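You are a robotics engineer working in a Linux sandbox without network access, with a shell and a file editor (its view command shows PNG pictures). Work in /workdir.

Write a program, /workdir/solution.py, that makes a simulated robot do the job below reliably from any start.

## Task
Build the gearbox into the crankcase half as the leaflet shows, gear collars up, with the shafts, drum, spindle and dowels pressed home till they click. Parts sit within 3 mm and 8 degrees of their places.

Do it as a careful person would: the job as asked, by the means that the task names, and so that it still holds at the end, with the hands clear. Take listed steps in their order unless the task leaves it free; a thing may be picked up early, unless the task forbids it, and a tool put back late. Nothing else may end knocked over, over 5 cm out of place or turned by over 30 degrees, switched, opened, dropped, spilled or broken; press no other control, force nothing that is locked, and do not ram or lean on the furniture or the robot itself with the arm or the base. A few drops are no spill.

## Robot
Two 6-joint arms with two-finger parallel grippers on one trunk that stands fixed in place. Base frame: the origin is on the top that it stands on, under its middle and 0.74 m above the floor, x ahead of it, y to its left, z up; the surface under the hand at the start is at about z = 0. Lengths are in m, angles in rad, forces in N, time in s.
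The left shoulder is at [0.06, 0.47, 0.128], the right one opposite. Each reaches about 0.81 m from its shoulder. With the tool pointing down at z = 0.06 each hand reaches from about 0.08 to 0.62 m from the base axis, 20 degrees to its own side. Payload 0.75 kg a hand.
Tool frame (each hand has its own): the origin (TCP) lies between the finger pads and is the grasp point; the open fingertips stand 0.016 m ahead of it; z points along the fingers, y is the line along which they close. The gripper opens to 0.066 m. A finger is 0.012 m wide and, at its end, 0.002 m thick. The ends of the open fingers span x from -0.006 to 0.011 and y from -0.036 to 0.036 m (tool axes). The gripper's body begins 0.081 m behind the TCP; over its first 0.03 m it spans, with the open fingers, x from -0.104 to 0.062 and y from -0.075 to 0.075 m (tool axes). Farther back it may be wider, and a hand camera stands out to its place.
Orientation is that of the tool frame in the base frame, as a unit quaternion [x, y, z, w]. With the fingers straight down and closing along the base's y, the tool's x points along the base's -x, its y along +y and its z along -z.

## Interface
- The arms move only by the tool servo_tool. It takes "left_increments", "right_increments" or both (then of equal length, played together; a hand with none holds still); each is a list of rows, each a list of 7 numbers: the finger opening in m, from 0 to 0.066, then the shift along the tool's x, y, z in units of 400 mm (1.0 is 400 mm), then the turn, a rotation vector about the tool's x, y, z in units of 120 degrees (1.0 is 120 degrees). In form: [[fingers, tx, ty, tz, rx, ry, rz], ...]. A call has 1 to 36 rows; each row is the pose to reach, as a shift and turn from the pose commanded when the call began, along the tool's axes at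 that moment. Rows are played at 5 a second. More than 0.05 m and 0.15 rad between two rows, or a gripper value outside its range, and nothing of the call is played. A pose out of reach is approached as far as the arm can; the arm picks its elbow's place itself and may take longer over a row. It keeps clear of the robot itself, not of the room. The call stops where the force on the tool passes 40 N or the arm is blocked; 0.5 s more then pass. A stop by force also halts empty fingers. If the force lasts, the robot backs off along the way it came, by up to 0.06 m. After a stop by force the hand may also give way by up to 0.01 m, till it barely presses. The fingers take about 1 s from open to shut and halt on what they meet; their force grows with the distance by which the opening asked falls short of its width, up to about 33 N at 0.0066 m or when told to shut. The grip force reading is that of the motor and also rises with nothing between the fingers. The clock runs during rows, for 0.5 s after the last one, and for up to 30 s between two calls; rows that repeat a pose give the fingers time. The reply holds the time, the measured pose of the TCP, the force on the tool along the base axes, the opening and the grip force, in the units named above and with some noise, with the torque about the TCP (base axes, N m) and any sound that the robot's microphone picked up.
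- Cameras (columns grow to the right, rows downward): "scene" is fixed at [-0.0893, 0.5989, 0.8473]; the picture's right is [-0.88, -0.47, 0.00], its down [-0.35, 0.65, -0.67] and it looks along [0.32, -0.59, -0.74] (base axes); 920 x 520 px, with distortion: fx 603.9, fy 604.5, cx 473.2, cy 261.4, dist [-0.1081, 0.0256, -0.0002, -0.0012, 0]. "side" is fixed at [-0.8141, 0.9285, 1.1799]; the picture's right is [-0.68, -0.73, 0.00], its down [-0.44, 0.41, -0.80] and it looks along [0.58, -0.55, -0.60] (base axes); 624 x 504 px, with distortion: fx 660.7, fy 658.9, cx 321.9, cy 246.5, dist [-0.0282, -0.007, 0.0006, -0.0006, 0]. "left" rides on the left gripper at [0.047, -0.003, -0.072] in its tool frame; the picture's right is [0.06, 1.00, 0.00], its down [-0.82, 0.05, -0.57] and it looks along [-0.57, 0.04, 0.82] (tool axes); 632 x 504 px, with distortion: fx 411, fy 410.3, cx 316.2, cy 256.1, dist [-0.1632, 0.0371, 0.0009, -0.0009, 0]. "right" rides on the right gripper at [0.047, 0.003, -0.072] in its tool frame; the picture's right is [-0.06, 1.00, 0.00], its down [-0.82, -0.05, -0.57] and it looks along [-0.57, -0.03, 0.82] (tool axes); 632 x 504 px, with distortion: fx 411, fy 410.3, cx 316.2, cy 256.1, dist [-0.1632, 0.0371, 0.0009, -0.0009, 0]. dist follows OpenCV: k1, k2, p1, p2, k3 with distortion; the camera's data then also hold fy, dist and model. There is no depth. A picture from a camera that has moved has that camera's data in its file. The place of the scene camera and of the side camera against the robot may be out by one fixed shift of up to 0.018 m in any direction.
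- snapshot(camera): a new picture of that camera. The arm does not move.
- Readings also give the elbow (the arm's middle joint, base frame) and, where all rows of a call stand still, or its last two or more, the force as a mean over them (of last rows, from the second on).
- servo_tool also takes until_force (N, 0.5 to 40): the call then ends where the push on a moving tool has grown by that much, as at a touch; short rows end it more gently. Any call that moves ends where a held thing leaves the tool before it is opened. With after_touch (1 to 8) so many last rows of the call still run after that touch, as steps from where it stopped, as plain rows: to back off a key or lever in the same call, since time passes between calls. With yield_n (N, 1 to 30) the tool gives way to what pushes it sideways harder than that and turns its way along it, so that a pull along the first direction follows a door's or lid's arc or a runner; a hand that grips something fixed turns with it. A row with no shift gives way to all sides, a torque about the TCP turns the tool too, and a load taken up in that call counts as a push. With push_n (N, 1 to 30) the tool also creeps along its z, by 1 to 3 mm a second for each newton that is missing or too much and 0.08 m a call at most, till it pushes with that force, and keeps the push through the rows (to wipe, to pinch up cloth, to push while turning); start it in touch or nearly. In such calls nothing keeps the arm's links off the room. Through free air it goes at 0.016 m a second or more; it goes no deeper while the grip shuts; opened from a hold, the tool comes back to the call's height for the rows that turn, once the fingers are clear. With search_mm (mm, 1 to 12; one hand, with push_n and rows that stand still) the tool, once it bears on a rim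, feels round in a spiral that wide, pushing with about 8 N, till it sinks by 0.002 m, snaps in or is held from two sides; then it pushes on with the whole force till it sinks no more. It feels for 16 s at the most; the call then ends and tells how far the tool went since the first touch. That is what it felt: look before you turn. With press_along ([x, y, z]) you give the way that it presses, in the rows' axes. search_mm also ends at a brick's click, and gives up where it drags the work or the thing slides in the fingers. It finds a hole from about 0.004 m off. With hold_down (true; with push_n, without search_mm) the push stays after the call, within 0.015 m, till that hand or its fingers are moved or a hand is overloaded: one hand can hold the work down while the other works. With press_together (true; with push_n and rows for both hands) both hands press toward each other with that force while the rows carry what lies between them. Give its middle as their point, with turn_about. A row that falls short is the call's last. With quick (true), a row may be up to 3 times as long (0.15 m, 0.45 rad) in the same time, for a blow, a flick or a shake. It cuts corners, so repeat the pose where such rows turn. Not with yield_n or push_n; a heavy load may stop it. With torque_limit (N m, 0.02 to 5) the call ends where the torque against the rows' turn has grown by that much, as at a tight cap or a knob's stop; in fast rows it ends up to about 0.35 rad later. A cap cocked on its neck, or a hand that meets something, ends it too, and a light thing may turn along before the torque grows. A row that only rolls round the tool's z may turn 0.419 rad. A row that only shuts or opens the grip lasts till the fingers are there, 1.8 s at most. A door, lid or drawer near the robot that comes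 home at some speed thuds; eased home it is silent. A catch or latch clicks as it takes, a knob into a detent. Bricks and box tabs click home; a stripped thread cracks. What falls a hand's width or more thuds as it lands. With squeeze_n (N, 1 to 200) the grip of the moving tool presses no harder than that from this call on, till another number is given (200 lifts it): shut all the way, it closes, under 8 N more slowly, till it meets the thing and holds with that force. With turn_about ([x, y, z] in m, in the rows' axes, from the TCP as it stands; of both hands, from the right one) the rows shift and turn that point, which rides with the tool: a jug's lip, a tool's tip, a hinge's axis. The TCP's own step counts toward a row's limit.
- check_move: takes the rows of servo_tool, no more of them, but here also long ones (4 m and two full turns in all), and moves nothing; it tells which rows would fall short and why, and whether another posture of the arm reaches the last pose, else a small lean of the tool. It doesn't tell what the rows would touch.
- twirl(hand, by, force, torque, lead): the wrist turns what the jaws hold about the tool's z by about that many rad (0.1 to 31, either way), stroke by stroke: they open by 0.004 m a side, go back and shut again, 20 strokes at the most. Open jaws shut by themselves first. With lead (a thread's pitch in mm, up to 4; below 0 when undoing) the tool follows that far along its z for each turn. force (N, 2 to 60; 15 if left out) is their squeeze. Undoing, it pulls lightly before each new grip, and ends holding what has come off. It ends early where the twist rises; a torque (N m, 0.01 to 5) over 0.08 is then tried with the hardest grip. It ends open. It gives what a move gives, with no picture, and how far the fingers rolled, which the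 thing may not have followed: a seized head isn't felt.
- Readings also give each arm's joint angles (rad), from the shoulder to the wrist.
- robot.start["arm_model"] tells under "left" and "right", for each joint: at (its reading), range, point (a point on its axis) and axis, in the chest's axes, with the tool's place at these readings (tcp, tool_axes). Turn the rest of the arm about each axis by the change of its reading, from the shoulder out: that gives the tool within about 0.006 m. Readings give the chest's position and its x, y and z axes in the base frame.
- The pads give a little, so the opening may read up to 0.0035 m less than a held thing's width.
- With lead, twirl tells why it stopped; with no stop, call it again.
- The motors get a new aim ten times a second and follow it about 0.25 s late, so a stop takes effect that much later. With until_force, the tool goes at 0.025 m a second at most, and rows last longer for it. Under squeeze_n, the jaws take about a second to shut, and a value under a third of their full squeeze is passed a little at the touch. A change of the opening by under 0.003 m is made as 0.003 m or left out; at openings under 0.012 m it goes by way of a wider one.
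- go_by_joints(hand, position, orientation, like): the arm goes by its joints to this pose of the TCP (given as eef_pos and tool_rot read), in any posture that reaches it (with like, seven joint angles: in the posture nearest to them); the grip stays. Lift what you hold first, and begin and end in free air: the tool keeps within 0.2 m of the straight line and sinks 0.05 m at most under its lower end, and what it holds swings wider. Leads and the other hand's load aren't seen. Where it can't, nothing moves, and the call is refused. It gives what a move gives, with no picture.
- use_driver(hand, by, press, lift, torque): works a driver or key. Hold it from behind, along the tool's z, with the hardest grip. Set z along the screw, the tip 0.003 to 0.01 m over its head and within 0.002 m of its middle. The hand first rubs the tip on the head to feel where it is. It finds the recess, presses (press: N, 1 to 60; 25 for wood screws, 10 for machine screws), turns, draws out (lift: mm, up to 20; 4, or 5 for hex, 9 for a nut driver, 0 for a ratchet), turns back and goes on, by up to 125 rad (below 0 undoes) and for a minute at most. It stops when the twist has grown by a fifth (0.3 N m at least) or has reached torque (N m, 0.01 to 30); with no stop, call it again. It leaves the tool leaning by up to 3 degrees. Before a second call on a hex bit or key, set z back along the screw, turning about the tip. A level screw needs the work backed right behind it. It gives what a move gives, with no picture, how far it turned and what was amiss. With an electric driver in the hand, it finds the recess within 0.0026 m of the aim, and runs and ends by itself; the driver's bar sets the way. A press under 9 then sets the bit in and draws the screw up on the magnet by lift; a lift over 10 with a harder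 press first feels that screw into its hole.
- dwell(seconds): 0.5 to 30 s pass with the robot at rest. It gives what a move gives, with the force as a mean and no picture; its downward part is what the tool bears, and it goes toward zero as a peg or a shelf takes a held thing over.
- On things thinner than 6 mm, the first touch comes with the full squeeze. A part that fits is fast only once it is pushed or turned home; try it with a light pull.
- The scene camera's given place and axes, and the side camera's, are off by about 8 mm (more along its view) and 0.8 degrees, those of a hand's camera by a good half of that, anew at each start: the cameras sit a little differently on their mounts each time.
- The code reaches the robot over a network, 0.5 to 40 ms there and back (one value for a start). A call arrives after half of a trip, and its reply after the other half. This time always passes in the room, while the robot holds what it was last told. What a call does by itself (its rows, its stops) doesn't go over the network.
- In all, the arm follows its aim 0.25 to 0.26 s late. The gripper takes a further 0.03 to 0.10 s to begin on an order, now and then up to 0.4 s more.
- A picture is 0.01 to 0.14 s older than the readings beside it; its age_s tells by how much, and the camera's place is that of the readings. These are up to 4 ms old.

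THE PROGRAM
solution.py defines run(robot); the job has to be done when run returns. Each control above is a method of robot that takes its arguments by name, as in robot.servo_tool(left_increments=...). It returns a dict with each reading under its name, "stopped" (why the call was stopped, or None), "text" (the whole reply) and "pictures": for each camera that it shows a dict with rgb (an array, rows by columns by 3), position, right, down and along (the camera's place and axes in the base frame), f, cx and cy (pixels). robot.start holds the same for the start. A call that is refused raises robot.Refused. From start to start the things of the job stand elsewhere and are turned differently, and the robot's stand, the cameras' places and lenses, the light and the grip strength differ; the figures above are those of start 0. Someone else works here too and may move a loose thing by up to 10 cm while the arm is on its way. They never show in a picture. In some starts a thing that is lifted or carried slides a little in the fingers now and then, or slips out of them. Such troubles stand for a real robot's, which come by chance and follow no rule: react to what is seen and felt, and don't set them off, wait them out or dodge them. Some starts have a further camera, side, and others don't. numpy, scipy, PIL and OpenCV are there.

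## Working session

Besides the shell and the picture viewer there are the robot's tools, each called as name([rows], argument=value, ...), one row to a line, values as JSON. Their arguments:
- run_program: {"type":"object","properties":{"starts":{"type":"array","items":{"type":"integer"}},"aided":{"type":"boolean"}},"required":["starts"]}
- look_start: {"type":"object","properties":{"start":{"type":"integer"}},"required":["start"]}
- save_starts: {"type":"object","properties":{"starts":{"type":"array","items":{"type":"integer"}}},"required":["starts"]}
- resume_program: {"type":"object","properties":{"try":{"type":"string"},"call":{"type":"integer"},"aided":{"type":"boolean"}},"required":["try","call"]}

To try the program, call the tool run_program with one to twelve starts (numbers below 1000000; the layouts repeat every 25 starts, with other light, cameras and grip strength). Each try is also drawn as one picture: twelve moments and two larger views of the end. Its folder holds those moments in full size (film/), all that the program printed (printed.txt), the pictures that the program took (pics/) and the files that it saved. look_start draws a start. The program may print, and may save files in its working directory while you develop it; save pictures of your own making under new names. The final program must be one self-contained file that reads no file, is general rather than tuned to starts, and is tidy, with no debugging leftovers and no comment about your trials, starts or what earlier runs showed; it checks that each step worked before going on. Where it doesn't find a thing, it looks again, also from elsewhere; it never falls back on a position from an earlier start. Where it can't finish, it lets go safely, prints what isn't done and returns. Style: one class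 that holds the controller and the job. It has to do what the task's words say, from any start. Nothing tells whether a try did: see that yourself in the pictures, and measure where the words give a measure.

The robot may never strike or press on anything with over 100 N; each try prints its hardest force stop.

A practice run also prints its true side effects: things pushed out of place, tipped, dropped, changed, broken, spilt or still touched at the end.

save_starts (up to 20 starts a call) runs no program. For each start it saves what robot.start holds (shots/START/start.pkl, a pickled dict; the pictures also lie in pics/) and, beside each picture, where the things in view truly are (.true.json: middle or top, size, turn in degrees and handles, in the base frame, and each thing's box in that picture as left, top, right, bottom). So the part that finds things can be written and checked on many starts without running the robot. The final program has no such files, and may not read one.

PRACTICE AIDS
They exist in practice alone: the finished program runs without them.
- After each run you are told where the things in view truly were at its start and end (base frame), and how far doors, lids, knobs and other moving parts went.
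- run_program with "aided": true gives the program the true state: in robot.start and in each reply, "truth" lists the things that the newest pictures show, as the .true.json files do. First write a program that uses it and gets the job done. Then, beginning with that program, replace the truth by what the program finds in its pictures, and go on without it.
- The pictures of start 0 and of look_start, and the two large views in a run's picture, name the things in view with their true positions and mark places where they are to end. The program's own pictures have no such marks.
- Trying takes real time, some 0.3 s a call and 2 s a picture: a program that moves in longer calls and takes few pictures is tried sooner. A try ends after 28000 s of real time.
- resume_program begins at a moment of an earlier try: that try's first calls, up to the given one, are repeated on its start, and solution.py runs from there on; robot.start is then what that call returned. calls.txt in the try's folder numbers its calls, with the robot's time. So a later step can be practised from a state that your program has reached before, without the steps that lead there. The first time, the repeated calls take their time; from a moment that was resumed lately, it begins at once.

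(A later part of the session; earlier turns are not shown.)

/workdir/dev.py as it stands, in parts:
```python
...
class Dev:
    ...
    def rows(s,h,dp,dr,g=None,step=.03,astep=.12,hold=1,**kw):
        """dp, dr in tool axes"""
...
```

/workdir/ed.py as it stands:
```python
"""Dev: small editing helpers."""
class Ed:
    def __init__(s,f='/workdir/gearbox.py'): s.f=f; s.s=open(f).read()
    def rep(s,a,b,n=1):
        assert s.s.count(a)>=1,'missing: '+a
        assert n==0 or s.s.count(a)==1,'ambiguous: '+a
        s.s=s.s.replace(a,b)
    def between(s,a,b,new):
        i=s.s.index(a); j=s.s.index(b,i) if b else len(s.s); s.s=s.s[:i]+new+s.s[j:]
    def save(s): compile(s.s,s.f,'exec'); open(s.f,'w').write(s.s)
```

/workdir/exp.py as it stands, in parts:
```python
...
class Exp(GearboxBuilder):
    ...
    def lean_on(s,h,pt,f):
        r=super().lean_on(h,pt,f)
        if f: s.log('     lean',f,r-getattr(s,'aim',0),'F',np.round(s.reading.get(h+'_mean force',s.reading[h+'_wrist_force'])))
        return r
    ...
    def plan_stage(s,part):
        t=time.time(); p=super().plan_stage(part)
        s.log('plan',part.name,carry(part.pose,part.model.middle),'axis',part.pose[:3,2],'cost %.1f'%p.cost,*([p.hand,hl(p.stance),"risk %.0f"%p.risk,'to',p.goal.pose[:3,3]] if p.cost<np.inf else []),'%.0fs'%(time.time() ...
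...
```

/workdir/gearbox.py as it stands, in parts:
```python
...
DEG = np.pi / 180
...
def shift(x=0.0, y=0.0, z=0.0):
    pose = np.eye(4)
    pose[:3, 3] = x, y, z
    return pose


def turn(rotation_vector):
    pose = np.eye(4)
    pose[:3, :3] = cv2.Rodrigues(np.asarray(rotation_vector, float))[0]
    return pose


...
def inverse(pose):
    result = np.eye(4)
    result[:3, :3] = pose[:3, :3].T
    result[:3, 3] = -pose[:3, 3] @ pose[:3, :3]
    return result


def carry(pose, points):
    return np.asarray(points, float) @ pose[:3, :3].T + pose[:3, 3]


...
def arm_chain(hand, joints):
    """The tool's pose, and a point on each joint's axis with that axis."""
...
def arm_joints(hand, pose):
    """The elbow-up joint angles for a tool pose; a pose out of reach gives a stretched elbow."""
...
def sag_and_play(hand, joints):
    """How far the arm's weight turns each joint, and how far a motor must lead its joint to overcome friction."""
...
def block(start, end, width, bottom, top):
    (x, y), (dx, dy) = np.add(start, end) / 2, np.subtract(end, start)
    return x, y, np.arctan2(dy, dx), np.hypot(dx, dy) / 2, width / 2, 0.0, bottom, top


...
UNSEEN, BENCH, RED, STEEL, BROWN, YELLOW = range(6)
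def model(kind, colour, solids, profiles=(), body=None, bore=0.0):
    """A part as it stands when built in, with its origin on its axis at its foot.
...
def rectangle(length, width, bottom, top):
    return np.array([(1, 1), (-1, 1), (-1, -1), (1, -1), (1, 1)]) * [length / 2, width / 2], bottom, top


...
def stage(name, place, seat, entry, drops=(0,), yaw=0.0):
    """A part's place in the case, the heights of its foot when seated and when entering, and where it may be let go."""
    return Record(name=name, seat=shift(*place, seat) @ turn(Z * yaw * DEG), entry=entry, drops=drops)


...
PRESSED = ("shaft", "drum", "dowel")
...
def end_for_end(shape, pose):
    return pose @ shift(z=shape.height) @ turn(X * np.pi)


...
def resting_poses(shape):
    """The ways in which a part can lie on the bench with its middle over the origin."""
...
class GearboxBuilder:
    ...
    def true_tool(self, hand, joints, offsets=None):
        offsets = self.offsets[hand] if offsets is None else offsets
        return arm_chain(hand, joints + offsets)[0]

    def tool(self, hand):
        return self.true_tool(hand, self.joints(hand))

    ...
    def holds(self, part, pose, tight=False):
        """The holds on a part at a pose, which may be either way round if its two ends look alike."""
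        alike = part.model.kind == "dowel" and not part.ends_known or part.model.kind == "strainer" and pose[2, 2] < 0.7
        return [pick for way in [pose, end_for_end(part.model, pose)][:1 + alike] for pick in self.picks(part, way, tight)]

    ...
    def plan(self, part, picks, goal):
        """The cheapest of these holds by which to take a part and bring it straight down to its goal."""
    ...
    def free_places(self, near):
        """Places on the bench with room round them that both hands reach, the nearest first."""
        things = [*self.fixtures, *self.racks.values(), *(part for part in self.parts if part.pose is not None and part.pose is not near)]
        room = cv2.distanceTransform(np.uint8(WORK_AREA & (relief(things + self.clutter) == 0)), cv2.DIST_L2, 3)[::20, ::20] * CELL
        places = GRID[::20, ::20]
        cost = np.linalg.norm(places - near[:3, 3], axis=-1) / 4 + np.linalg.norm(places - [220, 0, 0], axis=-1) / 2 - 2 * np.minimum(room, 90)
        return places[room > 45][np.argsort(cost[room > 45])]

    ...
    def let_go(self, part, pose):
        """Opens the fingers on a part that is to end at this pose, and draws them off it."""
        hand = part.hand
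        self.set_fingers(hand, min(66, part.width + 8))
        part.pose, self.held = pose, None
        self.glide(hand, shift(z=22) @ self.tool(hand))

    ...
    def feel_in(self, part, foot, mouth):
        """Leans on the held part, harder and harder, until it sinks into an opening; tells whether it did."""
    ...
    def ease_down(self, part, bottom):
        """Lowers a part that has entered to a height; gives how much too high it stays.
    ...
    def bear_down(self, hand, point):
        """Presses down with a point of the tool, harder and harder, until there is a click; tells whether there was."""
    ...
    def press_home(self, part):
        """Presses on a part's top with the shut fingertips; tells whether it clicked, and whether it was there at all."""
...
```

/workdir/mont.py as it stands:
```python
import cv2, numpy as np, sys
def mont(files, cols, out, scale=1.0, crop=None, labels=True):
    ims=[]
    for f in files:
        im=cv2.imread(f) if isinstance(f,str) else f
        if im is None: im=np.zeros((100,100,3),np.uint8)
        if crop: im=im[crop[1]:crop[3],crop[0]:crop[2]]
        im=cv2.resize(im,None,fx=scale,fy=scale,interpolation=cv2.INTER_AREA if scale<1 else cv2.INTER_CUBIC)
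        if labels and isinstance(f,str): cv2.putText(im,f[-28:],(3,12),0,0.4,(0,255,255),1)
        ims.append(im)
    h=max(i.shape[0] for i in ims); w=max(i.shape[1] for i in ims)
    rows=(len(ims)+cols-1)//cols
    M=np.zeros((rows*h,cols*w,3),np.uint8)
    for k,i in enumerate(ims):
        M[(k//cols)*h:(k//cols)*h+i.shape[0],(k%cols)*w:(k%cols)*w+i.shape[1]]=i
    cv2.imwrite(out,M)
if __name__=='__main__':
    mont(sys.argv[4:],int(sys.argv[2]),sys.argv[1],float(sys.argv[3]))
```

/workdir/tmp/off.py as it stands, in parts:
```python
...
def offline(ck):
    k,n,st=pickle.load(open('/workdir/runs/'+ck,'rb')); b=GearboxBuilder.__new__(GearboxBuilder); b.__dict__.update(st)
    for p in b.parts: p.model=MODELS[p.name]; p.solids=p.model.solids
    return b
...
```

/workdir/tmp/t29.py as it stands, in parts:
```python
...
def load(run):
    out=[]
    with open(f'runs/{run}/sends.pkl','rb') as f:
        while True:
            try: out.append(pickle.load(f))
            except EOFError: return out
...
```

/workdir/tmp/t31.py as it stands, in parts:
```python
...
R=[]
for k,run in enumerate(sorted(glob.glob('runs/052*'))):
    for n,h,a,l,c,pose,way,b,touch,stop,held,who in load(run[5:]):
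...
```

```bash
cd /workdir; cat > tmp/t32.py <<'E'
from tmp.t29 import *
run,lo,hi=sys.argv[1],int(sys.argv[2]),int(sys.argv[3]); b=offline(run+'/ck17.pkl')
for n,h,a,l,c,pose,way,e,touch,stop,held,who in load(run):
    if lo<=n<=hi:
        sag,play=sag_and_play(h,e); lead=(arm_joints(h,pose)-e+sag+np.pi)%(2*np.pi)-np.pi
        T0,T1=b.true_tool(h,a),b.true_tool(h,e)
        print(n,who[:5],'T'*touch,'move',carry(T1,Z*15)-carry(T0,Z*15),'cmd',pose[:3,3]-arm_chain(h,c)[0][:3,3],'dq',1000*(e-a),'lead0',1000*l,'lead1',1000*lead,way.astype(int))
print(e,play*1000)
E
python -m tmp.t32 052_start125 929 938; python -m tmp.t32 052_start125 972 981
```

```text
930 slide  move [-0.6 -1.4 -6.6] cmd [ 2.3 -4.  -6.4] dq [ -5.7  15.8   5.6  13.7   5.1 -31. ] lead0 [ 4.5  8.3  3.   2.  -1.5 -3. ] lead1 [-2.8  6.7  3.4  2.8 -4.3 -4. ] [-1  1  1  1  0 -1]
931 slide  move [ 1.1  0.3 -2.1] cmd [-2.6  3.  -3. ] dq [ -0.7   5.9   3.3  16.1  -5.8 -13. ] lead0 [-4.5  8.4  3.   2.  -1.5 -3. ] lead1 [ 7.4  6.5  6.5  0.4 -7.5 -0.3] [ 1  1  1  1 -1 -1]
932 slide  move [-2.2  1.  -2.6] cmd [-0.9 -0.1 -1.9] dq [  5.4   2.6   7.3  10.   -6.3 -10. ] lead0 [ 4.5  8.4  3.   2.  -1.5 -3. ] lead1 [ 0.   7.8  0.9 -0.6  1.7 -2.5] [ 1  1  1  1 -1 -1]
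933 slide  move [-0.3 -2.7 -2.1] cmd [ 5.2 -3.2  1.5] dq [-7.3  4.2 -0.2 -9.8 10.   0. ] lead0 [ 4.5  8.4  3.   2.  -1.5 -3. ] lead1 [ -2.9   9.1 -10.8  -2.7   2.1   3.9] [-1  1 -1 -1  1  1]
934 slide  move [-0.3  1.2  0.7] cmd [-0.5  4.4  2.4] dq [ 4.1 -0.6 -4.4 -7.3 -0.9 19. ] lead0 [-4.5  8.4 -3.  -2.   1.5  3. ] lead1 [ 3.3  7.8 -7.2  0.5 -2.8  1.5] [ 1  0 -1 -1 -1  1]
935 slide  move [ 2.4 -0.2  1.8] cmd [ 4.4 -2.1  1.3] dq [ -3.9   2.1 -11.9 -12.2   7.7   2. ] lead0 [ 4.5  7.8 -3.  -2.  -1.5  3. ] lead1 [-2.7 10.5 -3.9 -1.5  1.6  7.5] [-1  1 -1 -1  1  1]
936 slide  move [ 0.   0.7 -0.3] cmd [-3.9  3.   1.6] dq [ 2.9  0.3 -0.3 -0.1 -4.5  7. ] lead0 [-4.5  8.5 -3.  -2.   1.5  3. ] lead1 [ 5.3 -0.9  4.1  0.6 -2.3  3.8] [ 1  0  1  0 -1  1]
937 slide T move [ 2.8  1.9 -2.8] cmd [-0.9 -0.4 -8.8] dq [  0.7  11.3   3.   33.3 -12.2 -35. ] lead0 [ 4.5 -0.9  3.   0.6 -1.5  3. ] lead1 [ 4.1  4.7 12.4 -4.6  0.5 -1.2] [ 1  1  1  1 -1 -1]
938 lean_ T move [ 0.   0.4 -0.6] cmd [ 3.2 -1.2 -3.9] dq [-0.7  4.4 -3.9 -2.   5.3  0. ] lead0 [ 4.1  4.7 12.4 -4.6  0.5 -1.2] lead1 [ 0.7 12.7  9.4 -7.9 -8.9 -0. ] [0 0 0 0 0 0]
[ 0.3 -0.4  1.9  0.   1.6  0. ] [4.5 8.5 3.  2.  1.5 3. ]
973 slide  move [ 1.8  1.  -3.7] cmd [-3.  -0.5 -8.6] dq [  0.8  10.2   5.   25.6 -12.1 -31. ] lead0 [ 4.5  8.3 -3.  -2.  -1.5  3. ] lead1 [ 6.3  8.9 12.8  3.3 -2.2 -7.1] [ 1  1  1  1 -1 -1]
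974 slide  move [-3.5 -1.1 -5.5] cmd [-3.4 -1.1 -5.2] dq [  2.4   2.   20.8  22.1 -10.6 -30. ] lead0 [ 4.5  8.4  3.   2.  -1.5 -3. ] lead1 [ 3.9  8.5  1.5  1.7  0.8 -1.8] [ 1  1  1  1 -1 -1]
975 slide  move [-0.4  0.8 -1.7] cmd [ 0.1  0.1 -2.3] dq [ 2.4  4.1  1.2  6.  -2.9 -5. ] lead0 [ 4.5  8.3  3.   2.  -1.5 -3. ] lead1 [ 2.2  9.8  3.7  3.5 -1.  -8.2] [ 1  1  1  1 -1 -1]
976 slide  move [-0.8 -1.7 -1.5] cmd [ 4.4 -2.8  0.1] dq [-5.1  3.   0.6 -6.2  9.2 -2. ] lead0 [ 4.5  8.3  3.   2.  -1.5 -3. ] lead1 [-3.3 12.1 -8.2 -0.9 -0.1 -0.1] [-1  1 -1 -1  1  0]
977 slide  move [ 0.7  0.  -2. ] cmd [-0.7  4.1 -0.2] dq [ 0.5  4.8 -0.4  2.1 -4.6  0. ] lead0 [-4.5  8.3 -3.  -2.   1.5 -0.1] lead1 [ 6.4  7.2 -7.2 -0.4 -1.9  5.1] [ 1  1 -1  0 -1  1]
978 slide  move [-0.1  1.4  0.9] cmd [0.6 1.6 6. ] dq [  5.2  -0.4  -8.6 -16.9  -0.3  27. ] lead0 [ 4.5  8.4 -3.  -0.4 -1.5  3. ] lead1 [ 2.6 -1.2 -5.2 -2.7  3.1  5.7] [ 1  0 -1 -1  1  1]
979 slide  move [ 0.3 -0.3  0.2] cmd [ 3.5 -3.1 -3.2] dq [-3.4  2.6 -2.6  0.2  7.2 -6. ] lead0 [ 4.5 -1.2 -3.  -2.   1.5  3. ] lead1 [-4.7  7.7 -3.8  0.7  0.8 -6.5] [-1  1 -1  0  1 -1]
980 slide T move [ 2.6  1.  -2.6] cmd [-0.7 -1.1 -6.1] dq [ -2.7  13.   -2.6  20.6  -1.4 -31. ] lead0 [-4.5  8.4 -3.   0.7  1.5 -3. ] lead1 [-3.8  6.2  9.9 -0.2 -2.3 -1.3] [-1  1  1  1 -1 -1]
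981 lean_ T move [ 0.6  0.3 -0.2] cmd [-0.7  0.8 -4.3] dq [ 0.4  1.5 -1.5  1.1 -1.6 -2. ] lead0 [-3.8  6.2  9.9 -0.2 -2.3 -1.3] lead1 [ -0.4  15.5   7.  -10.8  -2.1   2. ] [0 0 0 0 0 0]
[ 0.3 -0.4  1.9  0.   1.6  0. ] [4.5 8.5 3.  2.  1.5 3. ]
```

```bash
cd /workdir; cat > tmp/t33.py <<'E'
from tmp.t29 import *
import warnings; warnings.simplefilter('ignore')
import gearbox
def torque(h,q):
    s=gearbox.JOINT_SAG; gearbox.JOINT_SAG=np.ones(6); t=sag_and_play(h,q)[0]; gearbox.JOINT_SAG=s; return t
R=[]
for k,run in enumerate(sorted(glob.glob('runs/052*'))):
    prev={}
    for n,h,a,l,c,pose,way,b,touch,stop,held,who in load(run[5:]):
        p=prev.get(h); prev[h]=None if touch or stop else np.where((way!=0)&(abs(b-a)>4e-3)&(np.sign(b-a)==way),way,0)
        if touch or stop or p is None: continue
        sag,play=sag_and_play(h,b); lead=(arm_joints(h,pose)-b+sag+np.pi)%(2*np.pi)-np.pi
        for j in range(6):
            if prev[h][j] and p[j]: R.append((k,h=='left',j,way[j],p[j]!=way[j],1000*way[j]*(lead[j]-way[j]*play[j]),1000*play[j],torque(h,b)[j],abs(b-a).max(),who=='slide'))
R=np.array(R,float); pickle.dump(R,open('tmp/rev.pkl','wb'))
for j in range(6):
    r=R[(R[:,2]==j)&(R[:,8]<.3)]; rev=r[r[:,4]==1]; same=r[r[:,4]==0]
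    print('j',j,'same n%d %.1f sd %.1f'%(len(same),np.median(same[:,5]),np.subtract(*np.percentile(same[:,5],[75,25]))/1.35),'rev n%d true play %.1f model %.1f sd %.1f'%(len(rev),np.median(rev[:,5]/2+rev[:,6]),rev[:,6].mean(),np.subtract(*np.percentile(rev[:,5],[75,25]))/1.35))
    print('   per arm',np.array([np.median((x:=rev[(rev[:,0]==k)&(rev[:,1]==le)])[:,5]/2+x[:,6]) for k in range(6) for le in (1,0)]),'slide %.1f play %.1f'%tuple(np.median((x:=rev[rev[:,9]==s])[:,5]/2+x[:,6]) for s in (1,0)))
    q=np.percentile(abs(rev[:,7]),[0,10,25,50,75,90,100])
    print('   by load',[ '%.1f:%.1f'%(np.median(abs((x:=rev[(abs(rev[:,7])>=lo)&(abs(rev[:,7])<=hi)])[:,7])),np.median(x[:,5]/2+x[:,6])) for lo,hi in zip(q,q[1:])])
E
python -m tmp.t33
```

```text
j 0 same n86 -0.5 sd 2.5 rev n214 true play 3.8 model 4.5 sd 2.3
   per arm [2.2 4.5 4.3 3.9 2.9 3.6 3.6 3.2 3.4 5.  4.8 4. ] slide 4.0 play 3.5
   by load ['0.0:3.8', '0.0:3.8', '0.0:3.8', '0.0:3.8', '0.0:3.8', '0.0:3.8']
j 1 same n823 -0.2 sd 2.3 rev n139 true play 11.0 model 9.5 sd 3.5
   per arm [14.4  nan 11.8 12.2 10.1 10.1  7.4  9.5 10.6 13.1 12.7 11. ] slide 8.7 play 11.1
   by load ['3.0:4.7', '5.4:8.2', '6.7:10.5', '7.8:12.6', '9.4:12.3', '10.0:13.7']
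j 2 same n979 -0.3 sd 3.4 rev n170 true play 6.8 model 3.0 sd 5.6
   per arm [4.9 9.4 6.7 5.4 7.5 8.2 7.2 6.7 5.9 7.4 7.5 8.4] slide 5.7 play 7.2
   by load ['3.1:5.7', '3.4:6.6', '3.8:6.7', '4.0:7.3', '4.2:7.6', '4.3:7.7']
j 3 same n611 -0.5 sd 2.8 rev n148 true play 1.3 model 2.0 sd 3.2
   per arm [1.8 0.2 2.2 1.2 1.  1.  1.2 1.5 1.3 1.6 0.7 1.1] slide 1.6 play 1.1
   by load ['0.0:1.6', '0.0:1.0', '0.1:1.1', '0.2:1.2', '0.3:2.5', '0.4:2.4']
j 4 same n1256 -0.1 sd 2.7 rev n219 true play 1.4 model 1.5 sd 3.5
   per arm [-0.7  1.   1.6  0.1  1.5  1.7  1.4  1.6  1.4  1.4  1.3  1.3] slide 1.5 play 1.2
   by load ['0.0:1.1', '0.1:1.5', '0.1:1.3', '0.2:1.6', '0.3:1.3', '0.4:0.9']
j 5 same n692 -0.5 sd 3.3 rev n175 true play 4.1 model 3.0 sd 4.5
   per arm [5.2 3.5 4.6 4.5 2.6 5.  4.  4.2 2.6 4.9 5.  3.8] slide 4.2 play 3.9
   by load ['0.0:4.2', '0.0:3.8', '0.0:4.7', '0.0:4.1', '0.0:4.9', '0.0:3.2']
```

```bash
cd /workdir; ls runs/040_start102 runs/040_start102/film runs/040_start104/film | head -60; grep -n "SLIPPED" -B8 -A3 runs/040_start102/log.txt | cut -c1-170; grep -n "SLIPPED thrust" -B5 -A3 runs/040_start104/log.txt | cut -c1-170
```

```text
runs/040_start102:
calls.txt
ck00.pkl
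ck01.pkl
ck02.pkl
ck03.pkl
ck04.pkl
ck05.pkl
ck06.pkl
ck07.pkl
ck08.pkl
film
film.png
log.txt
pics
printed.txt
solution.py
survey.pkl
v

runs/040_start102/film:
00_0s.png
01_55s.png
02_96s.png
03_175s.png
04_245s.png
05_382s.png
06_524s.png
07_770s.png
08_916s.png
09_1144s.png
10_1344s.png
11_1572s.png

runs/040_start104/film:
00_0s.png
01_56s.png
02_150s.png
03_239s.png
04_370s.png
05_708s.png
06_877s.png
07_1219s.png
08_1503s.png
09_1855s.png
10_2543s.png
11_2791s.png
208-[443 488s]    drift [ 0.1  0.  -0.3] 0.46
209-[443 488s]    seat moved [ 0.   0.4 -3. ] rot [ 3.2 -3.4  1.6] tilt 4.0 found 0.47  drop 4.8 -> up 5.5
210-[444 491s] plan shift fork [392.8  -8.3  96.2] cost 10.6 right (50, 20) to [409.3 -19.6  82. ] 2s
211-[447 496s]    rest moved [ 0.4 -0.2  0.2] rot [0.8 0.  2.1] tilt 4.0 found 0.47  
212-[449 497s]    rest moved [ 0.4  0.2 -0.5] rot [-0.   0.  -0.1] tilt 4.0 found 0.42  
213-[457 502s]    close_in 8 -> [ 0.9 -0.7 -0. ]
214-[458 503s]    fingers 0 -> 14.9 tool moved [-2.3  1.   0.3]
215-[459 505s]    <servo_tool> stopped in row 8 (right hand): the held thing left the tool; the commanded pose is now the measured one | stopped in row 8 (right hand): th
216:[459 505s] SLIPPED shift fork width 0.0 at [406.3 -21.2 131.7]
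217-[460 505s] FORGET shift fork
218-[462 508s] look_down 390.0 -8.0 250 right missing ['shift fork']
219-[465 516s] look_down 398.0 88.0 250 left missing ['shift fork']
272-[554 645s]    rest moved [ 0.4  0.3 -0.5] rot [-0.1  0.  -0.3] tilt 0.0 found 0.67  
273-[557 646s]    close_in 3 -> [0.4 0.  1.2]
274-[558 647s]    fingers 0 -> 24.6 tool moved [ 0.1  0.5 -0.5]
275-[560 649s]    held moved [ 0.5  0.3 -0.1] rot [-0.1  1.8  0. ] tilt 2.2 found 0.65  w 24.6
276-[561 651s]    <servo_tool> stopped in row 6 (right hand): the held thing left the tool; the commanded pose is now the measured one | stopped in row 6 (right hand): th
277:[561 651s] SLIPPED thrust washer width 0.0 at [ 511.9 -263.7  168.2]
278-[561 651s] FORGET thrust washer
279-[563 653s] look_down 504.0 -266.0 250 right missing ['thrust washer']
280-[565 655s] look_down 506.0 -168.0 250 right missing ['thrust washer']
```

```bash
cd /workdir; grep -n "plan small\|rest moved\|fingers 0" runs/052_start121/log.txt | sed -n '12,40p' | cut -c1-150; ls runs/052_start121/v | sed -n '30,48p' | tr '\n' ' '
```

```text
68:[186 254s]    rest moved [-0.2  0.1 -0.6] rot [ 0.5 -1.  -0.9] tilt 3.1 found 0.51  
71:[196 259s]    fingers 0 -> 25.3 tool moved [ 0.  -0.2  0. ]
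98:[259 377s] plan small mainshaft gear [ 192.3 -129.6    8. ] axis [0. 0. 1.] cost 6.1 left (60, -30) risk 0 to [378.1  -1.8  56.1] 6s
99:[262 382s]    rest moved [0. 0. 0.] rot [0. 0. 0.] tilt 0.0 found 0.22  MISSING
200:[514 950s] plan small mainshaft gear [310.3  85.3  15.5] axis [-0.1  0.   1. ] cost 24.8 left (-30, 30) risk 0 to [378.1  -1.8  56.1] 85s
201:[517 960s]    rest moved [0. 0. 0.] rot [-0. -0. -0.] tilt 3.6 found 0.16  MISSING
217:[547 1026s] plan small mainshaft gear [ 193.  -131.9    8. ] axis [0. 0. 1.] cost 6.3 left (-120, 30) risk 0 to [378.1  -1.8  56.1] 9s
218:[550 1033s]    rest moved [0. 0. 0.] rot [-0.  0. -0.] tilt 0.0 found 0.22  MISSING
225.pkl 228.pkl 230.pkl 235.pkl 237.pkl 239.pkl 241.pkl 244.pkl 246.pkl 250.pkl 253.pkl 256.pkl 259.pkl 262.pkl 268.pkl 270.pkl 272.pkl 274.pkl 277.pkl 
```

```bash
cd /workdir; python show.py 052_start121 208 262 550 268 184 186; python - <<'E'
import cv2
m=cv2.imread('/workdir/tmp/m.png'); print(m.shape)
E
```

```text
(1008, 1896, 3)
```

View /workdir/tmp/m.png

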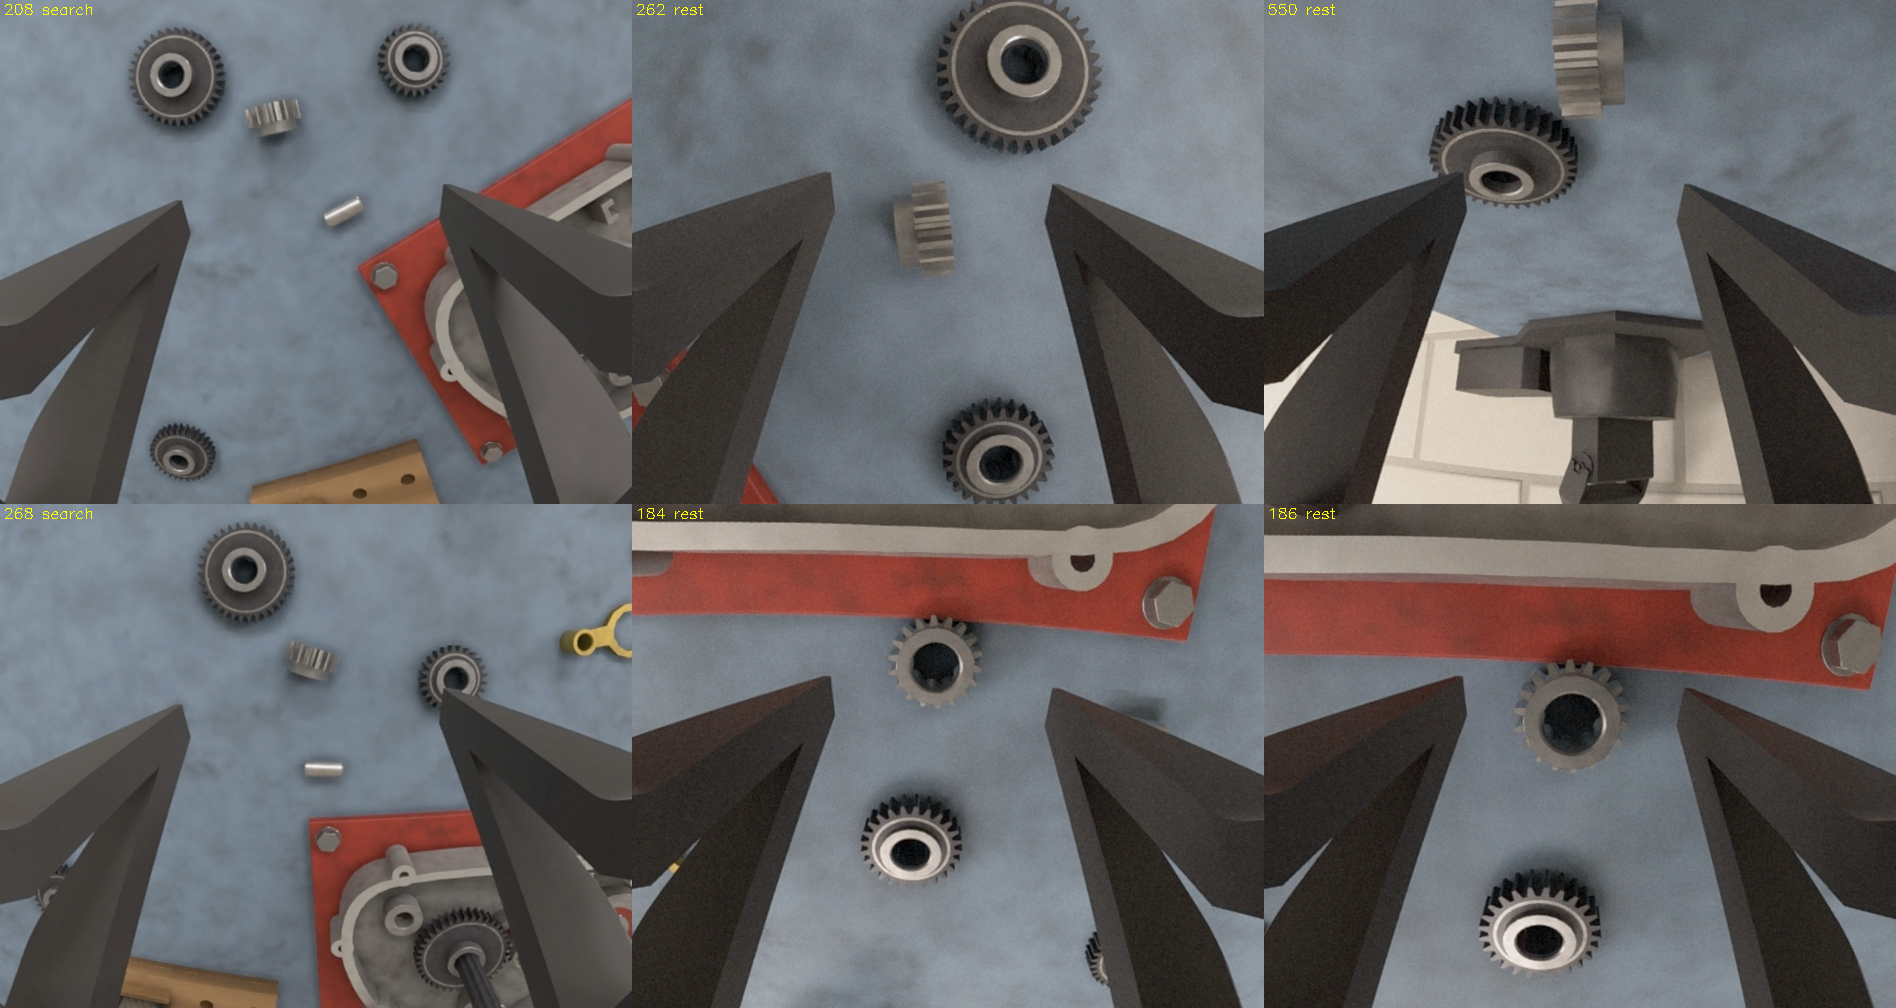

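```bash
cd /workdir; cat > tmp/e65.py <<'E'
from ed import Ed
e=Ed()
e.rep("JOINT_PLAY = np.array([4.5, 2.0, 3.0, 2.0, 1.5, 3.0]) * 1e-3\nJOINT_PLAY_BY_LOAD = np.array([0.0, 1.05, 0.0, 0.0, 0.0, 0.0]) * 1e-3",
      "JOINT_PLAY = np.array([3.8, 1.2, 1.2, 1.5, 1.4, 4.0]) * 1e-3\nJOINT_PLAY_BY_LOAD = np.array([0.0, 1.25, 1.3, 0.0, 0.0, 0.0]) * 1e-3")
e.rep('''    "oil strainer": model("strainer", STEEL, [block((-18, 0), (18, 0), 5, 0, 34)],
                          [rectangle(36, 5, 0, 34), rectangle(26, 0.1, 4.5, 4.5)], bore=14),
''','''    "oil strainer": model("strainer", STEEL, [block((-18, 0), (18, 0), 5, 0, 34)], [rectangle(36, 5, 0, 34)]),
''')
e.rep('''        return (12 * max(0.0, 0.5 - shown) + 25 * max(0.0, 0.6 - steepness) + 150 * max(0.0, steepness - 0.95) * (part.model.kind == "drum")
                + 50 * max(0.0, np.arctan2(-down, ahead) - 0.47) + 6 * hidden)''',
'''        end_on = max(0.0, steepness - 0.95) * (part.model.kind in ("drum", "strainer"))
        return (12 * max(0.0, 0.5 - shown) + 25 * max(0.0, 0.6 - steepness) + 150 * end_on
                + 50 * max(0.0, np.arctan2(-down, ahead) - 0.47) + 6 * hidden)''')
# clicks
e.rep("        self.case = None\n","        self.case, self.clicked = None, False\n")
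e.rep('''    def fell_short(self):''','''    def listen(self, reply):
        """Keeps track of whether the part being built in has clicked home; gives the reply."""
        sounds = "".join(line for line in reply["text"].splitlines() if "heard" in line)
        self.clicked = (self.clicked or "snap" in sounds) and "pop" not in sounds
        return reply

    def fell_short(self):''')
e.rep('picture, given = self.robot.snapshot(camera=hand)["pictures"][hand], np.eye(4)','picture, given = self.listen(self.robot.snapshot(camera=hand))["pictures"][hand], np.eye(4)')
e.rep('self.reading = self.robot.servo_tool(**{hand + "_increments": rows + rows[-1:] * hold})','self.reading = self.listen(self.robot.servo_tool(**{hand + "_increments": rows + rows[-1:] * hold}))')
e.rep('self.reading = self.robot.servo_tool(**{hand + "_increments": [[opening / 1000, 0, 0, 0, 0, 0, 0]] * rows})','self.reading = self.listen(self.robot.servo_tool(**{hand + "_increments": [[opening / 1000, 0, 0, 0, 0, 0, 0]] * rows}))')
e.rep('''            if self.feel_in(part, foot, place):
                part.drop = self.ease_down(part, place[2] + release[2, 3] - goal.entry) + release[2, 3] - goal.pose[2, 3]
                if part.drop < 5 or part.model.kind not in ("shaft", "drum"):''','''            if self.feel_in(part, foot, place) or self.clicked:
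                part.drop = self.ease_down(part, place[2] + release[2, 3] - goal.entry) + release[2, 3] - goal.pose[2, 3]
                if part.drop < 5 or self.clicked or part.model.kind not in ("shaft", "drum"):''')
e.between('''    def bear_down(self, hand, point):''','''    def press_home''','''    def bear_down(self, hand, point):
        """Presses down with a point of the tool, harder and harder, until there is a click."""
        start = carry(self.tool(hand), point)
        for force in () if self.clicked else (8, 13, 17, 21, 25, 28):
            travel = self.lean_on(hand, point, force) - start
            if (self.clicked or self.reading["stopped"] or self.reading[hand + "_wrist_force"][2] > 31
                    or np.hypot(travel[0], travel[1]) > 5 or travel[2] < -10):
                break
        self.lean_on(hand, point, 0)

''')
e.rep('''"""Presses on a part's top with the shut fingertips; tells whether it clicked, and whether it was there at all."""''','''"""Presses on a part's top with the shut fingertips till it clicks; tells whether it was there at all."""''')
e.rep("            clicked = self.bear_down(hand, tip)\n","            self.bear_down(hand, tip)\n")
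e.rep("            if clicked or np.hypot(bore","            if self.clicked or np.hypot(bore")
e.rep("        return clicked, touched\n","        return touched\n")
e.rep('''        if seen is not None and pressed:
            part.built, touched = self.press_home(part)
            seen =''','''        if seen is not None and pressed:
            touched = self.clicked or self.press_home(part)
            part.built = self.clicked
            seen =''')
e.rep('''        part.built = part.model.kind in ("shaft", "drum") and self.bear_down(hand, inverse(part.grip)[:3, 3])
        self.let_go(part, seat)
''','''        if part.model.kind in ("shaft", "drum"):
            self.bear_down(hand, inverse(part.grip)[:3, 3])
        self.let_go(part, seat)
        part.built = self.clicked and part.model.kind in PRESSED
''')
e.rep('''            plan = self.plan_stage(part)
            try:''','''            plan, self.clicked = self.plan_stage(part), False
            try:''')
# turn-over: a later relay can still turn it round
e.rep('''        for place in self.free_places(part.pose)[:30:2]:
            for angle in np.arange(0, 360, 30) * DEG:
                rest = shift(*place) @ turn(Z * angle) @ resting_poses(shape)[0]''','''        for place in self.free_places(part.pose)[:90:3]:
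            for angle in np.arange(0, 360, 30) * DEG:
                rest = shift(*place) @ turn(Z * angle) @ resting_poses(shape)[0]''')
e.rep("cost = out.cost + (self.plan(part, self.holds(part, rest), goal).cost if out.cost < best.cost else 0)","cost = out.cost + (min(40, self.plan(part, self.holds(part, rest), goal).cost) if out.cost < best.cost else 0)")
e.save()
E
python -m tmp.e65; grep -h "heard" runs/052_start12[13]/log.txt | sed 's/.*<servo_tool>//' | sort | uniq -c | cut -c1-330; cat > tmp/t28.py <<'E'
from tmp.off import *
for run in ('052_start125','052_start123','052_start124','052_start127','044_start118'):
  for i in (17,18):
    b=offline(run+'/ck17.pkl'); p=b.parts[i]
    p.pose=end_for_end(p.model,b.case@p.stage.seat); p.ends_known=True; t=time.time(); pl=b.plan_stage(p)
    print(run,b.case[:2,3],i,'%.1f'%pl.cost,pl.goal.pose[:3,3],'%.0fs'%(time.time()-t),flush=True)
E
python -m tmp.t28
```

```text
      3  None | heard: pop
      9  None | heard: snap
052_start125 [318.5 -51.1] 17 19.6 [160.   8.   5.] 19s
052_start125 [318.5 -51.1] 18 13.4 [ 234.  -289.6    5. ] 38s
052_start123 [382.3  -0. ] 17 15.6 [200.   8.   5.] 26s
052_start123 [382.3  -0. ] 18 15.8 [ 200. -128.    5.] 30s
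052_start124 [322.   -0.3] 17 19.4 [160.   8.   5.] 22s
052_start124 [322.   -0.3] 18 13.7 [ 234.  -209.6    5. ] 34s
052_start127 [374.3   0.9] 17 15.6 [200.   8.   5.] 27s
052_start127 [374.3   0.9] 18 17.4 [ 200. -192.    5.] 33s
044_start118 [383.2   3.7] 17 15.0 [200.  32.   5.] 26s
044_start118 [383.2   3.7] 18 16.5 [200. -88.   5.] 30s
```

run_program(starts=[130,159,137,166,142,147])

```text
start 130: the program ran to its end; ended at 1831 s after 976 calls; force stops 0; side effects: none; picture: runs/053_start130/film.png
truly, at the start (base frame, m): largest countershaft gear middle [0.437, -0.386, 0.008], turned 146.0 degrees; large countershaft gear middle [0.06, -0.117, 0.008], turned 46.0 degrees; small countershaft gear middle [0.215, -0.243, 0.008], turned 92.0 degrees; smallest countershaft gear middle [0.282, -0.221, 0.007], turned 0.0 degrees; small mainshaft gear middle [0.334, 0.314, 0.008], turned 92.0 degrees; medium mainshaft gear middle [0.312, 0.259, 0.008], turned 22.0 degrees; large mainshaft gear middle [0.102, 0.056, 0.007], turned -81.0 degrees; kick pinion middle [0.172, 0.171, 0.005], turned -123.0 degrees; shift fork middle [0.281, 0.186, 0.008], turned -29.0 degrees; shift fork middle [0.213, -0.054, 0.008], turned -44.0 degrees; thrust washer middle [0.58, -0.238, 0.025], turned -86.0 degrees; thrust washer middle [0.584, -0.294, 0.025], turned -86.0 degrees; oil strainer middle [0.539, -0.305, 0.033], turned -86.0 degrees; mainshaft middle [0.494, 0.335, 0.051], turned -81.0 degrees; countershaft middle [0.501, 0.286, 0.051], turned -81.0 degrees; shift drum middle [0.428, 0.192, 0.015], turned 123.0 degrees
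truly, at the end (base frame, m): largest countershaft gear middle [0.375, -0.04, 0.048], turned -30.0 degrees; large countershaft gear middle [0.375, -0.04, 0.064], turned -43.0 degrees; small countershaft gear middle [0.375, -0.04, 0.08], turned -59.0 degrees; smallest countershaft gear middle [0.375, -0.04, 0.095], turned 158.0 degrees; small mainshaft gear middle [0.375, 0.0, 0.064], turned -78.0 degrees; medium mainshaft gear middle [0.375, 0.0, 0.08], turned -136.0 degrees; large mainshaft gear middle [0.375, 0.0, 0.095], turned 8.0 degrees; kick pinion middle [0.351, -0.078, 0.05], turned 175.0 degrees; shift fork middle [0.394, -0.03, 0.074], turned -150.0 degrees; shift fork middle [0.394, -0.011, 0.09], turned 151.0 degrees; thrust washer middle [0.375, -0.04, 0.102], turned -10.0 degrees; thrust washer middle [0.375, 0.0, 0.102], turned -33.0 degrees; oil strainer middle [0.332, 0.022, 0.044], turned -91.0 degrees; mainshaft middle [0.375, 0.0, 0.073], turned 176.0 degrees; countershaft middle [0.375, -0.04, 0.073], turned -169.0 degrees; shift drum middle [0.438, -0.02, 0.068], turned 55.0 degrees
The gearbox is built.

start 159: the program ran to its end; ended at 1836 s after 975 calls; force stops 0; side effects: none; picture: runs/053_start159/film.png
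truly, at the start (base frame, m): largest countershaft gear middle [0.288, -0.306, 0.008], turned -44.0 degrees; large countershaft gear middle [0.427, -0.411, 0.008], turned -96.0 degrees; small countershaft gear middle [0.202, -0.145, 0.008], turned -171.0 degrees; smallest countershaft gear middle [0.473, -0.08, 0.007], turned 40.0 degrees; small mainshaft gear middle [0.222, 0.051, 0.008], turned 73.0 degrees; medium mainshaft gear middle [0.097, -0.021, 0.008], turned -45.0 degrees; large mainshaft gear middle [0.291, 0.31, 0.007], turned 94.0 degrees; kick pinion middle [0.476, 0.085, 0.005], turned 120.0 degrees; shift fork middle [0.587, 0.272, 0.008], turned 63.0 degrees; shift fork middle [0.082, 0.15, 0.008], turned 168.0 degrees; thrust washer middle [0.45, -0.216, 0.025], turned -92.0 degrees; thrust washer middle [0.448, -0.272, 0.025], turned -92.0 degrees; oil strainer middle [0.401, -0.278, 0.033], turned -92.0 degrees; mainshaft middle [0.384, 0.338, 0.051], turned -79.0 degrees; countershaft middle [0.394, 0.288, 0.051], turned -79.0 degrees; shift drum middle [0.514, 0.0, 0.015], turned 178.0 degrees
truly, at the end (base frame, m): largest countershaft gear middle [0.325, -0.04, 0.048], turned 143.0 degrees; large countershaft gear middle [0.325, -0.04, 0.064], turned 84.0 degrees; small countershaft gear middle [0.325, -0.04, 0.08], turned 98.0 degrees; smallest countershaft gear middle [0.325, -0.04, 0.095], turned 61.0 degrees; small mainshaft gear middle [0.325, 0.0, 0.064], turned -168.0 degrees; medium mainshaft gear middle [0.325, 0.0, 0.08], turned 74.0 degrees; large mainshaft gear middle [0.325, 0.0, 0.095], turned -86.0 degrees; kick pinion middle [0.302, -0.078, 0.05], turned -111.0 degrees; shift fork middle [0.344, -0.03, 0.074], turned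 -150.0 degrees; shift fork middle [0.344, -0.01, 0.09], turned 150.0 degrees; thrust washer middle [0.325, 0.0, 0.102], turned -20.0 degrees; thrust washer middle [0.325, -0.04, 0.102], turned -11.0 degrees; oil strainer middle [0.282, 0.022, 0.044], turned 90.0 degrees; mainshaft middle [0.325, 0.0, 0.073], turned 98.0 degrees; countershaft middle [0.325, -0.04, 0.073], turned 139.0 degrees; shift drum middle [0.388, -0.02, 0.068], turned -103.0 degrees
The gearbox is built.

start 137: the program ran to its end; ended at 2112 s after 1168 calls; force stops 0; side effects: none; picture: runs/053_start137/film.png
truly, at the start (base frame, m): largest countershaft gear middle [0.319, -0.406, 0.008], turned 95.0 degrees; large countershaft gear middle [0.228, -0.281, 0.008], turned 120.0 degrees; small countershaft gear middle [0.159, -0.176, 0.008], turned -156.0 degrees; smallest countershaft gear middle [0.182, -0.045, 0.007], turned 29.0 degrees; small mainshaft gear middle [0.188, 0.032, 0.008], turned -39.0 degrees; medium mainshaft gear middle [0.379, 0.168, 0.008], turned -9.0 degrees; large mainshaft gear middle [0.165, 0.235, 0.007], turned -78.0 degrees; kick pinion middle [0.541, 0.151, 0.005], turned 8.0 degrees; shift fork middle [0.454, 0.013, 0.008], turned 81.0 degrees; shift fork middle [0.533, 0.266, 0.008], turned 21.0 degrees; thrust washer middle [0.445, -0.344, 0.025], turned -88.0 degrees; thrust washer middle [0.447, -0.4, 0.025], turned -88.0 degrees; oil strainer middle [0.401, -0.41, 0.033], turned -88.0 degrees; mainshaft middle [0.435, 0.245, 0.051], turned -90.0 degrees; countershaft middle [0.435, 0.195, 0.051], turned -90.0 degrees; shift drum middle [0.288, 0.12, 0.015], turned -103.0 degrees
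truly, at the end (base frame, m): largest countershaft gear middle [0.325, -0.14, 0.048], turned -11.0 degrees; large countershaft gear middle [0.325, -0.14, 0.064], turned -23.0 degrees; small countershaft gear middle [0.325, -0.14, 0.08], turned 102.0 degrees; smallest countershaft gear middle [0.325, -0.14, 0.095], turned -22.0 degrees; small mainshaft gear middle [0.325, -0.1, 0.064], turned 131.0 degrees; medium mainshaft gear middle [0.325, -0.1, 0.08], turned -78.0 degrees; large mainshaft gear middle [0.325, -0.1, 0.095], turned 53.0 degrees; kick pinion middle [0.301, -0.178, 0.05], turned 173.0 degrees; shift fork middle [0.344, -0.11, 0.09], turned 150.0 degrees; shift fork middle [0.344, -0.129, 0.074], turned -151.0 degrees; thrust washer middle [0.325, -0.14, 0.102], turned 157.0 degrees; thrust washer middle [0.325, -0.1, 0.102], turned 1.0 degrees; oil strainer middle [0.282, -0.078, 0.044], turned -90.0 degrees; mainshaft middle [0.325, -0.1, 0.073], turned 148.0 degrees; countershaft middle [0.325, -0.14, 0.073], turned -169.0 degrees; shift drum middle [0.388, -0.12, 0.068], turned -62.0 degrees
The gearbox is built.

start 166: the program ran to its end; ended at 1589 s after 824 calls; force stops 0; side effects: none; picture: runs/053_start166/film.png
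truly, at the start (base frame, m): largest countershaft gear middle [0.155, -0.277, 0.008], turned 69.0 degrees; large countershaft gear middle [0.102, -0.107, 0.008], turned -174.0 degrees; small countershaft gear middle [0.206, -0.365, 0.008], turned 38.0 degrees; smallest countershaft gear middle [0.336, -0.188, 0.007], turned 61.0 degrees; small mainshaft gear middle [0.238, 0.118, 0.008], turned -123.0 degrees; medium mainshaft gear middle [0.322, 0.335, 0.008], turned -12.0 degrees; large mainshaft gear middle [0.526, 0.123, 0.007], turned -6.0 degrees; kick pinion middle [0.224, 0.009, 0.005], turned 146.0 degrees; shift fork middle [0.411, 0.243, 0.008], turned 173.0 degrees; shift fork middle [0.063, 0.309, 0.008], turned 151.0 degrees; thrust washer middle [0.433, -0.287, 0.025], turned -104.0 degrees; thrust washer middle [0.419, -0.341, 0.025], turned -104.0 degrees; oil strainer middle [0.373, -0.338, 0.033], turned -104.0 degrees; mainshaft middle [0.508, 0.36, 0.051], turned -97.0 degrees; countershaft middle [0.502, 0.311, 0.051], turned -97.0 degrees; shift drum middle [0.239, 0.216, 0.015], turned 166.0 degrees
truly, at the end (base frame, m): largest countershaft gear middle [0.375, -0.04, 0.048], turned -59.0 degrees; large countershaft gear middle [0.375, -0.04, 0.064], turned 106.0 degrees; small countershaft gear middle [0.375, -0.04, 0.08], turned -74.0 degrees; smallest countershaft gear middle [0.375, -0.04, 0.095], turned -31.0 degrees; small mainshaft gear middle [0.375, 0.0, 0.064], turned -25.0 degrees; medium mainshaft gear middle [0.375, 0.0, 0.08], turned 157.0 degrees; large mainshaft gear middle [0.375, 0.001, 0.095], turned -37.0 degrees; kick pinion middle [0.351, -0.077, 0.05], turned 69.0 degrees; shift fork middle [0.394, -0.01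, 0.09], turned 151.0 degrees; shift fork middle [0.394, -0.03, 0.074], turned -150.0 degrees; thrust washer middle [0.375, -0.04, 0.102], turned -1.0 degrees; thrust washer middle [0.375, 0.0, 0.102], turned 149.0 degrees; oil strainer middle [0.332, 0.022, 0.044], turned 91.0 degrees; mainshaft middle [0.375, 0.0, 0.073], turned 152.0 degrees; countershaft middle [0.375, -0.04, 0.073], turned 162.0 degrees; shift drum middle [0.438, -0.02, 0.068], turned 73.0 degrees
The gearbox is built.

start 142: the program ran to its end; ended at 1933 s after 1075 calls; force stops 1, the hardest at 43 N; side effects: none; picture: runs/053_start142/film.png
truly, at the start (base frame, m): largest countershaft gear middle [0.192, -0.151, 0.008], turned 62.0 degrees; large countershaft gear middle [0.303, -0.343, 0.008], turned -33.0 degrees; small countershaft gear middle [0.077, -0.299, 0.008], turned 132.0 degrees; smallest countershaft gear middle [0.412, -0.43, 0.007], turned 156.0 degrees; small mainshaft gear middle [0.271, 0.283, 0.008], turned 156.0 degrees; medium mainshaft gear middle [0.353, 0.305, 0.008], turned -92.0 degrees; large mainshaft gear middle [0.552, 0.256, 0.007], turned -84.0 degrees; kick pinion middle [0.136, -0.015, 0.005], turned 101.0 degrees; shift fork middle [0.15, 0.327, 0.008], turned 59.0 degrees; shift fork middle [0.119, 0.21, 0.008], turned 97.0 degrees; thrust washer middle [0.471, -0.246, 0.025], turned -88.0 degrees; thrust washer middle [0.473, -0.302, 0.025], turned -88.0 degrees; oil strainer middle [0.427, -0.311, 0.033], turned -88.0 degrees; mainshaft middle [0.485, 0.351, 0.051], turned -98.0 degrees; countershaft middle [0.478, 0.301, 0.051], turned -98.0 degrees; shift drum middle [0.3, 0.212, 0.015], turned 17.0 degrees
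truly, at the end (base frame, m): largest countershaft gear middle [0.325, -0.04, 0.048], turned -15.0 degrees; large countershaft gear middle [0.325, -0.04, 0.064], turned 156.0 degrees; small countershaft gear middle [0.325, -0.04, 0.08], turned -23.0 degrees; smallest countershaft gear middle [0.325, -0.04, 0.095], turned -13.0 degrees; small mainshaft gear middle [0.325, 0.0, 0.064], turned -32.0 degrees; medium mainshaft gear middle [0.325, 0.0, 0.08], turned 97.0 degrees; large mainshaft gear middle [0.325, 0.0, 0.095], turned -164.0 degrees; kick pinion middle [0.302, -0.078, 0.05], turned 0.0 degrees; shift fork middle [0.344, -0.03, 0.074], turned -151.0 degrees; shift fork middle [0.344, -0.011, 0.09], turned 151.0 degrees; thrust washer middle [0.325, 0.0, 0.102], turned -40.0 degrees; thrust washer middle [0.325, -0.04, 0.102], turned -10.0 degrees; oil strainer middle [0.282, 0.022, 0.044], turned -89.0 degrees; mainshaft middle [0.325, 0.0, 0.073], turned 131.0 degrees; countershaft middle [0.325, -0.04, 0.073], turned 163.0 degrees; shift drum middle [0.388, -0.02, 0.068], turned 51.0 degrees
The gearbox is built.

start 147: the program ran to its end; ended at 1906 s after 1003 calls; force stops 0; side effects: none; picture: runs/053_start147/film.png
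truly, at the start (base frame, m): largest countershaft gear middle [0.095, -0.117, 0.008], turned -146.0 degrees; large countershaft gear middle [0.647, -0.28, 0.008], turned 64.0 degrees; small countershaft gear middle [0.253, -0.381, 0.008], turned -118.0 degrees; smallest countershaft gear middle [0.188, -0.029, 0.007], turned -158.0 degrees; small mainshaft gear middle [0.096, 0.047, 0.008], turned 45.0 degrees; medium mainshaft gear middle [0.227, 0.241, 0.008], turned -9.0 degrees; large mainshaft gear middle [0.104, 0.23, 0.007], turned -166.0 degrees; kick pinion middle [0.46, 0.118, 0.005], turned 2.0 degrees; shift fork middle [0.57, 0.276, 0.008], turned -41.0 degrees; shift fork middle [0.184, 0.118, 0.008], turned -169.0 degrees; thrust washer middle [0.442, -0.263, 0.025], turned -99.0 degrees; thrust washer middle [0.433, -0.318, 0.025], turned -99.0 degrees; oil strainer middle [0.387, -0.319, 0.033], turned -99.0 degrees; mainshaft middle [0.404, 0.339, 0.051], turned -95.0 degrees; countershaft middle [0.4, 0.289, 0.051], turned -95.0 degrees; shift drum middle [0.423, -0.078, 0.023], turned -49.0 degrees
truly, at the end (base frame, m): largest countershaft gear middle [0.325, -0.04, 0.048], turned 143.0 degrees; large countershaft gear middle [0.325, -0.04, 0.064], turned 94.0 degrees; small countershaft gear middle [0.325, -0.04, 0.08], turned 131.0 degrees; smallest countershaft gear middle [0.325, -0.04, 0.095], turned 133.0 degrees; small mainshaft gear middle [0.325, 0.0, 0.064], turned 126.0 degrees; medium mainshaft gear middle [0.325, 0.0, 0.08], turned 111.0 degrees; large mainshaft gear middle [0.325, 0.0, 0.095], turned -37.0 degrees; kick pinion middle [0.301, -0.078, 0.05], turned 52.0 degrees; shift fork middle [0.344, -0.03, 0.074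], turned -151.0 degrees; shift fork middle [0.344, -0.01, 0.09], turned 150.0 degrees; thrust washer middle [0.325, 0.0, 0.102], turned -17.0 degrees; thrust washer middle [0.325, -0.04, 0.102], turned -179.0 degrees; oil strainer middle [0.282, 0.022, 0.044], turned 90.0 degrees; mainshaft middle [0.325, 0.0, 0.073], turned 103.0 degrees; countershaft middle [0.325, -0.04, 0.073], turned 97.0 degrees; shift drum middle [0.388, -0.02, 0.068], turned -38.0 degrees
The gearbox is built.
```

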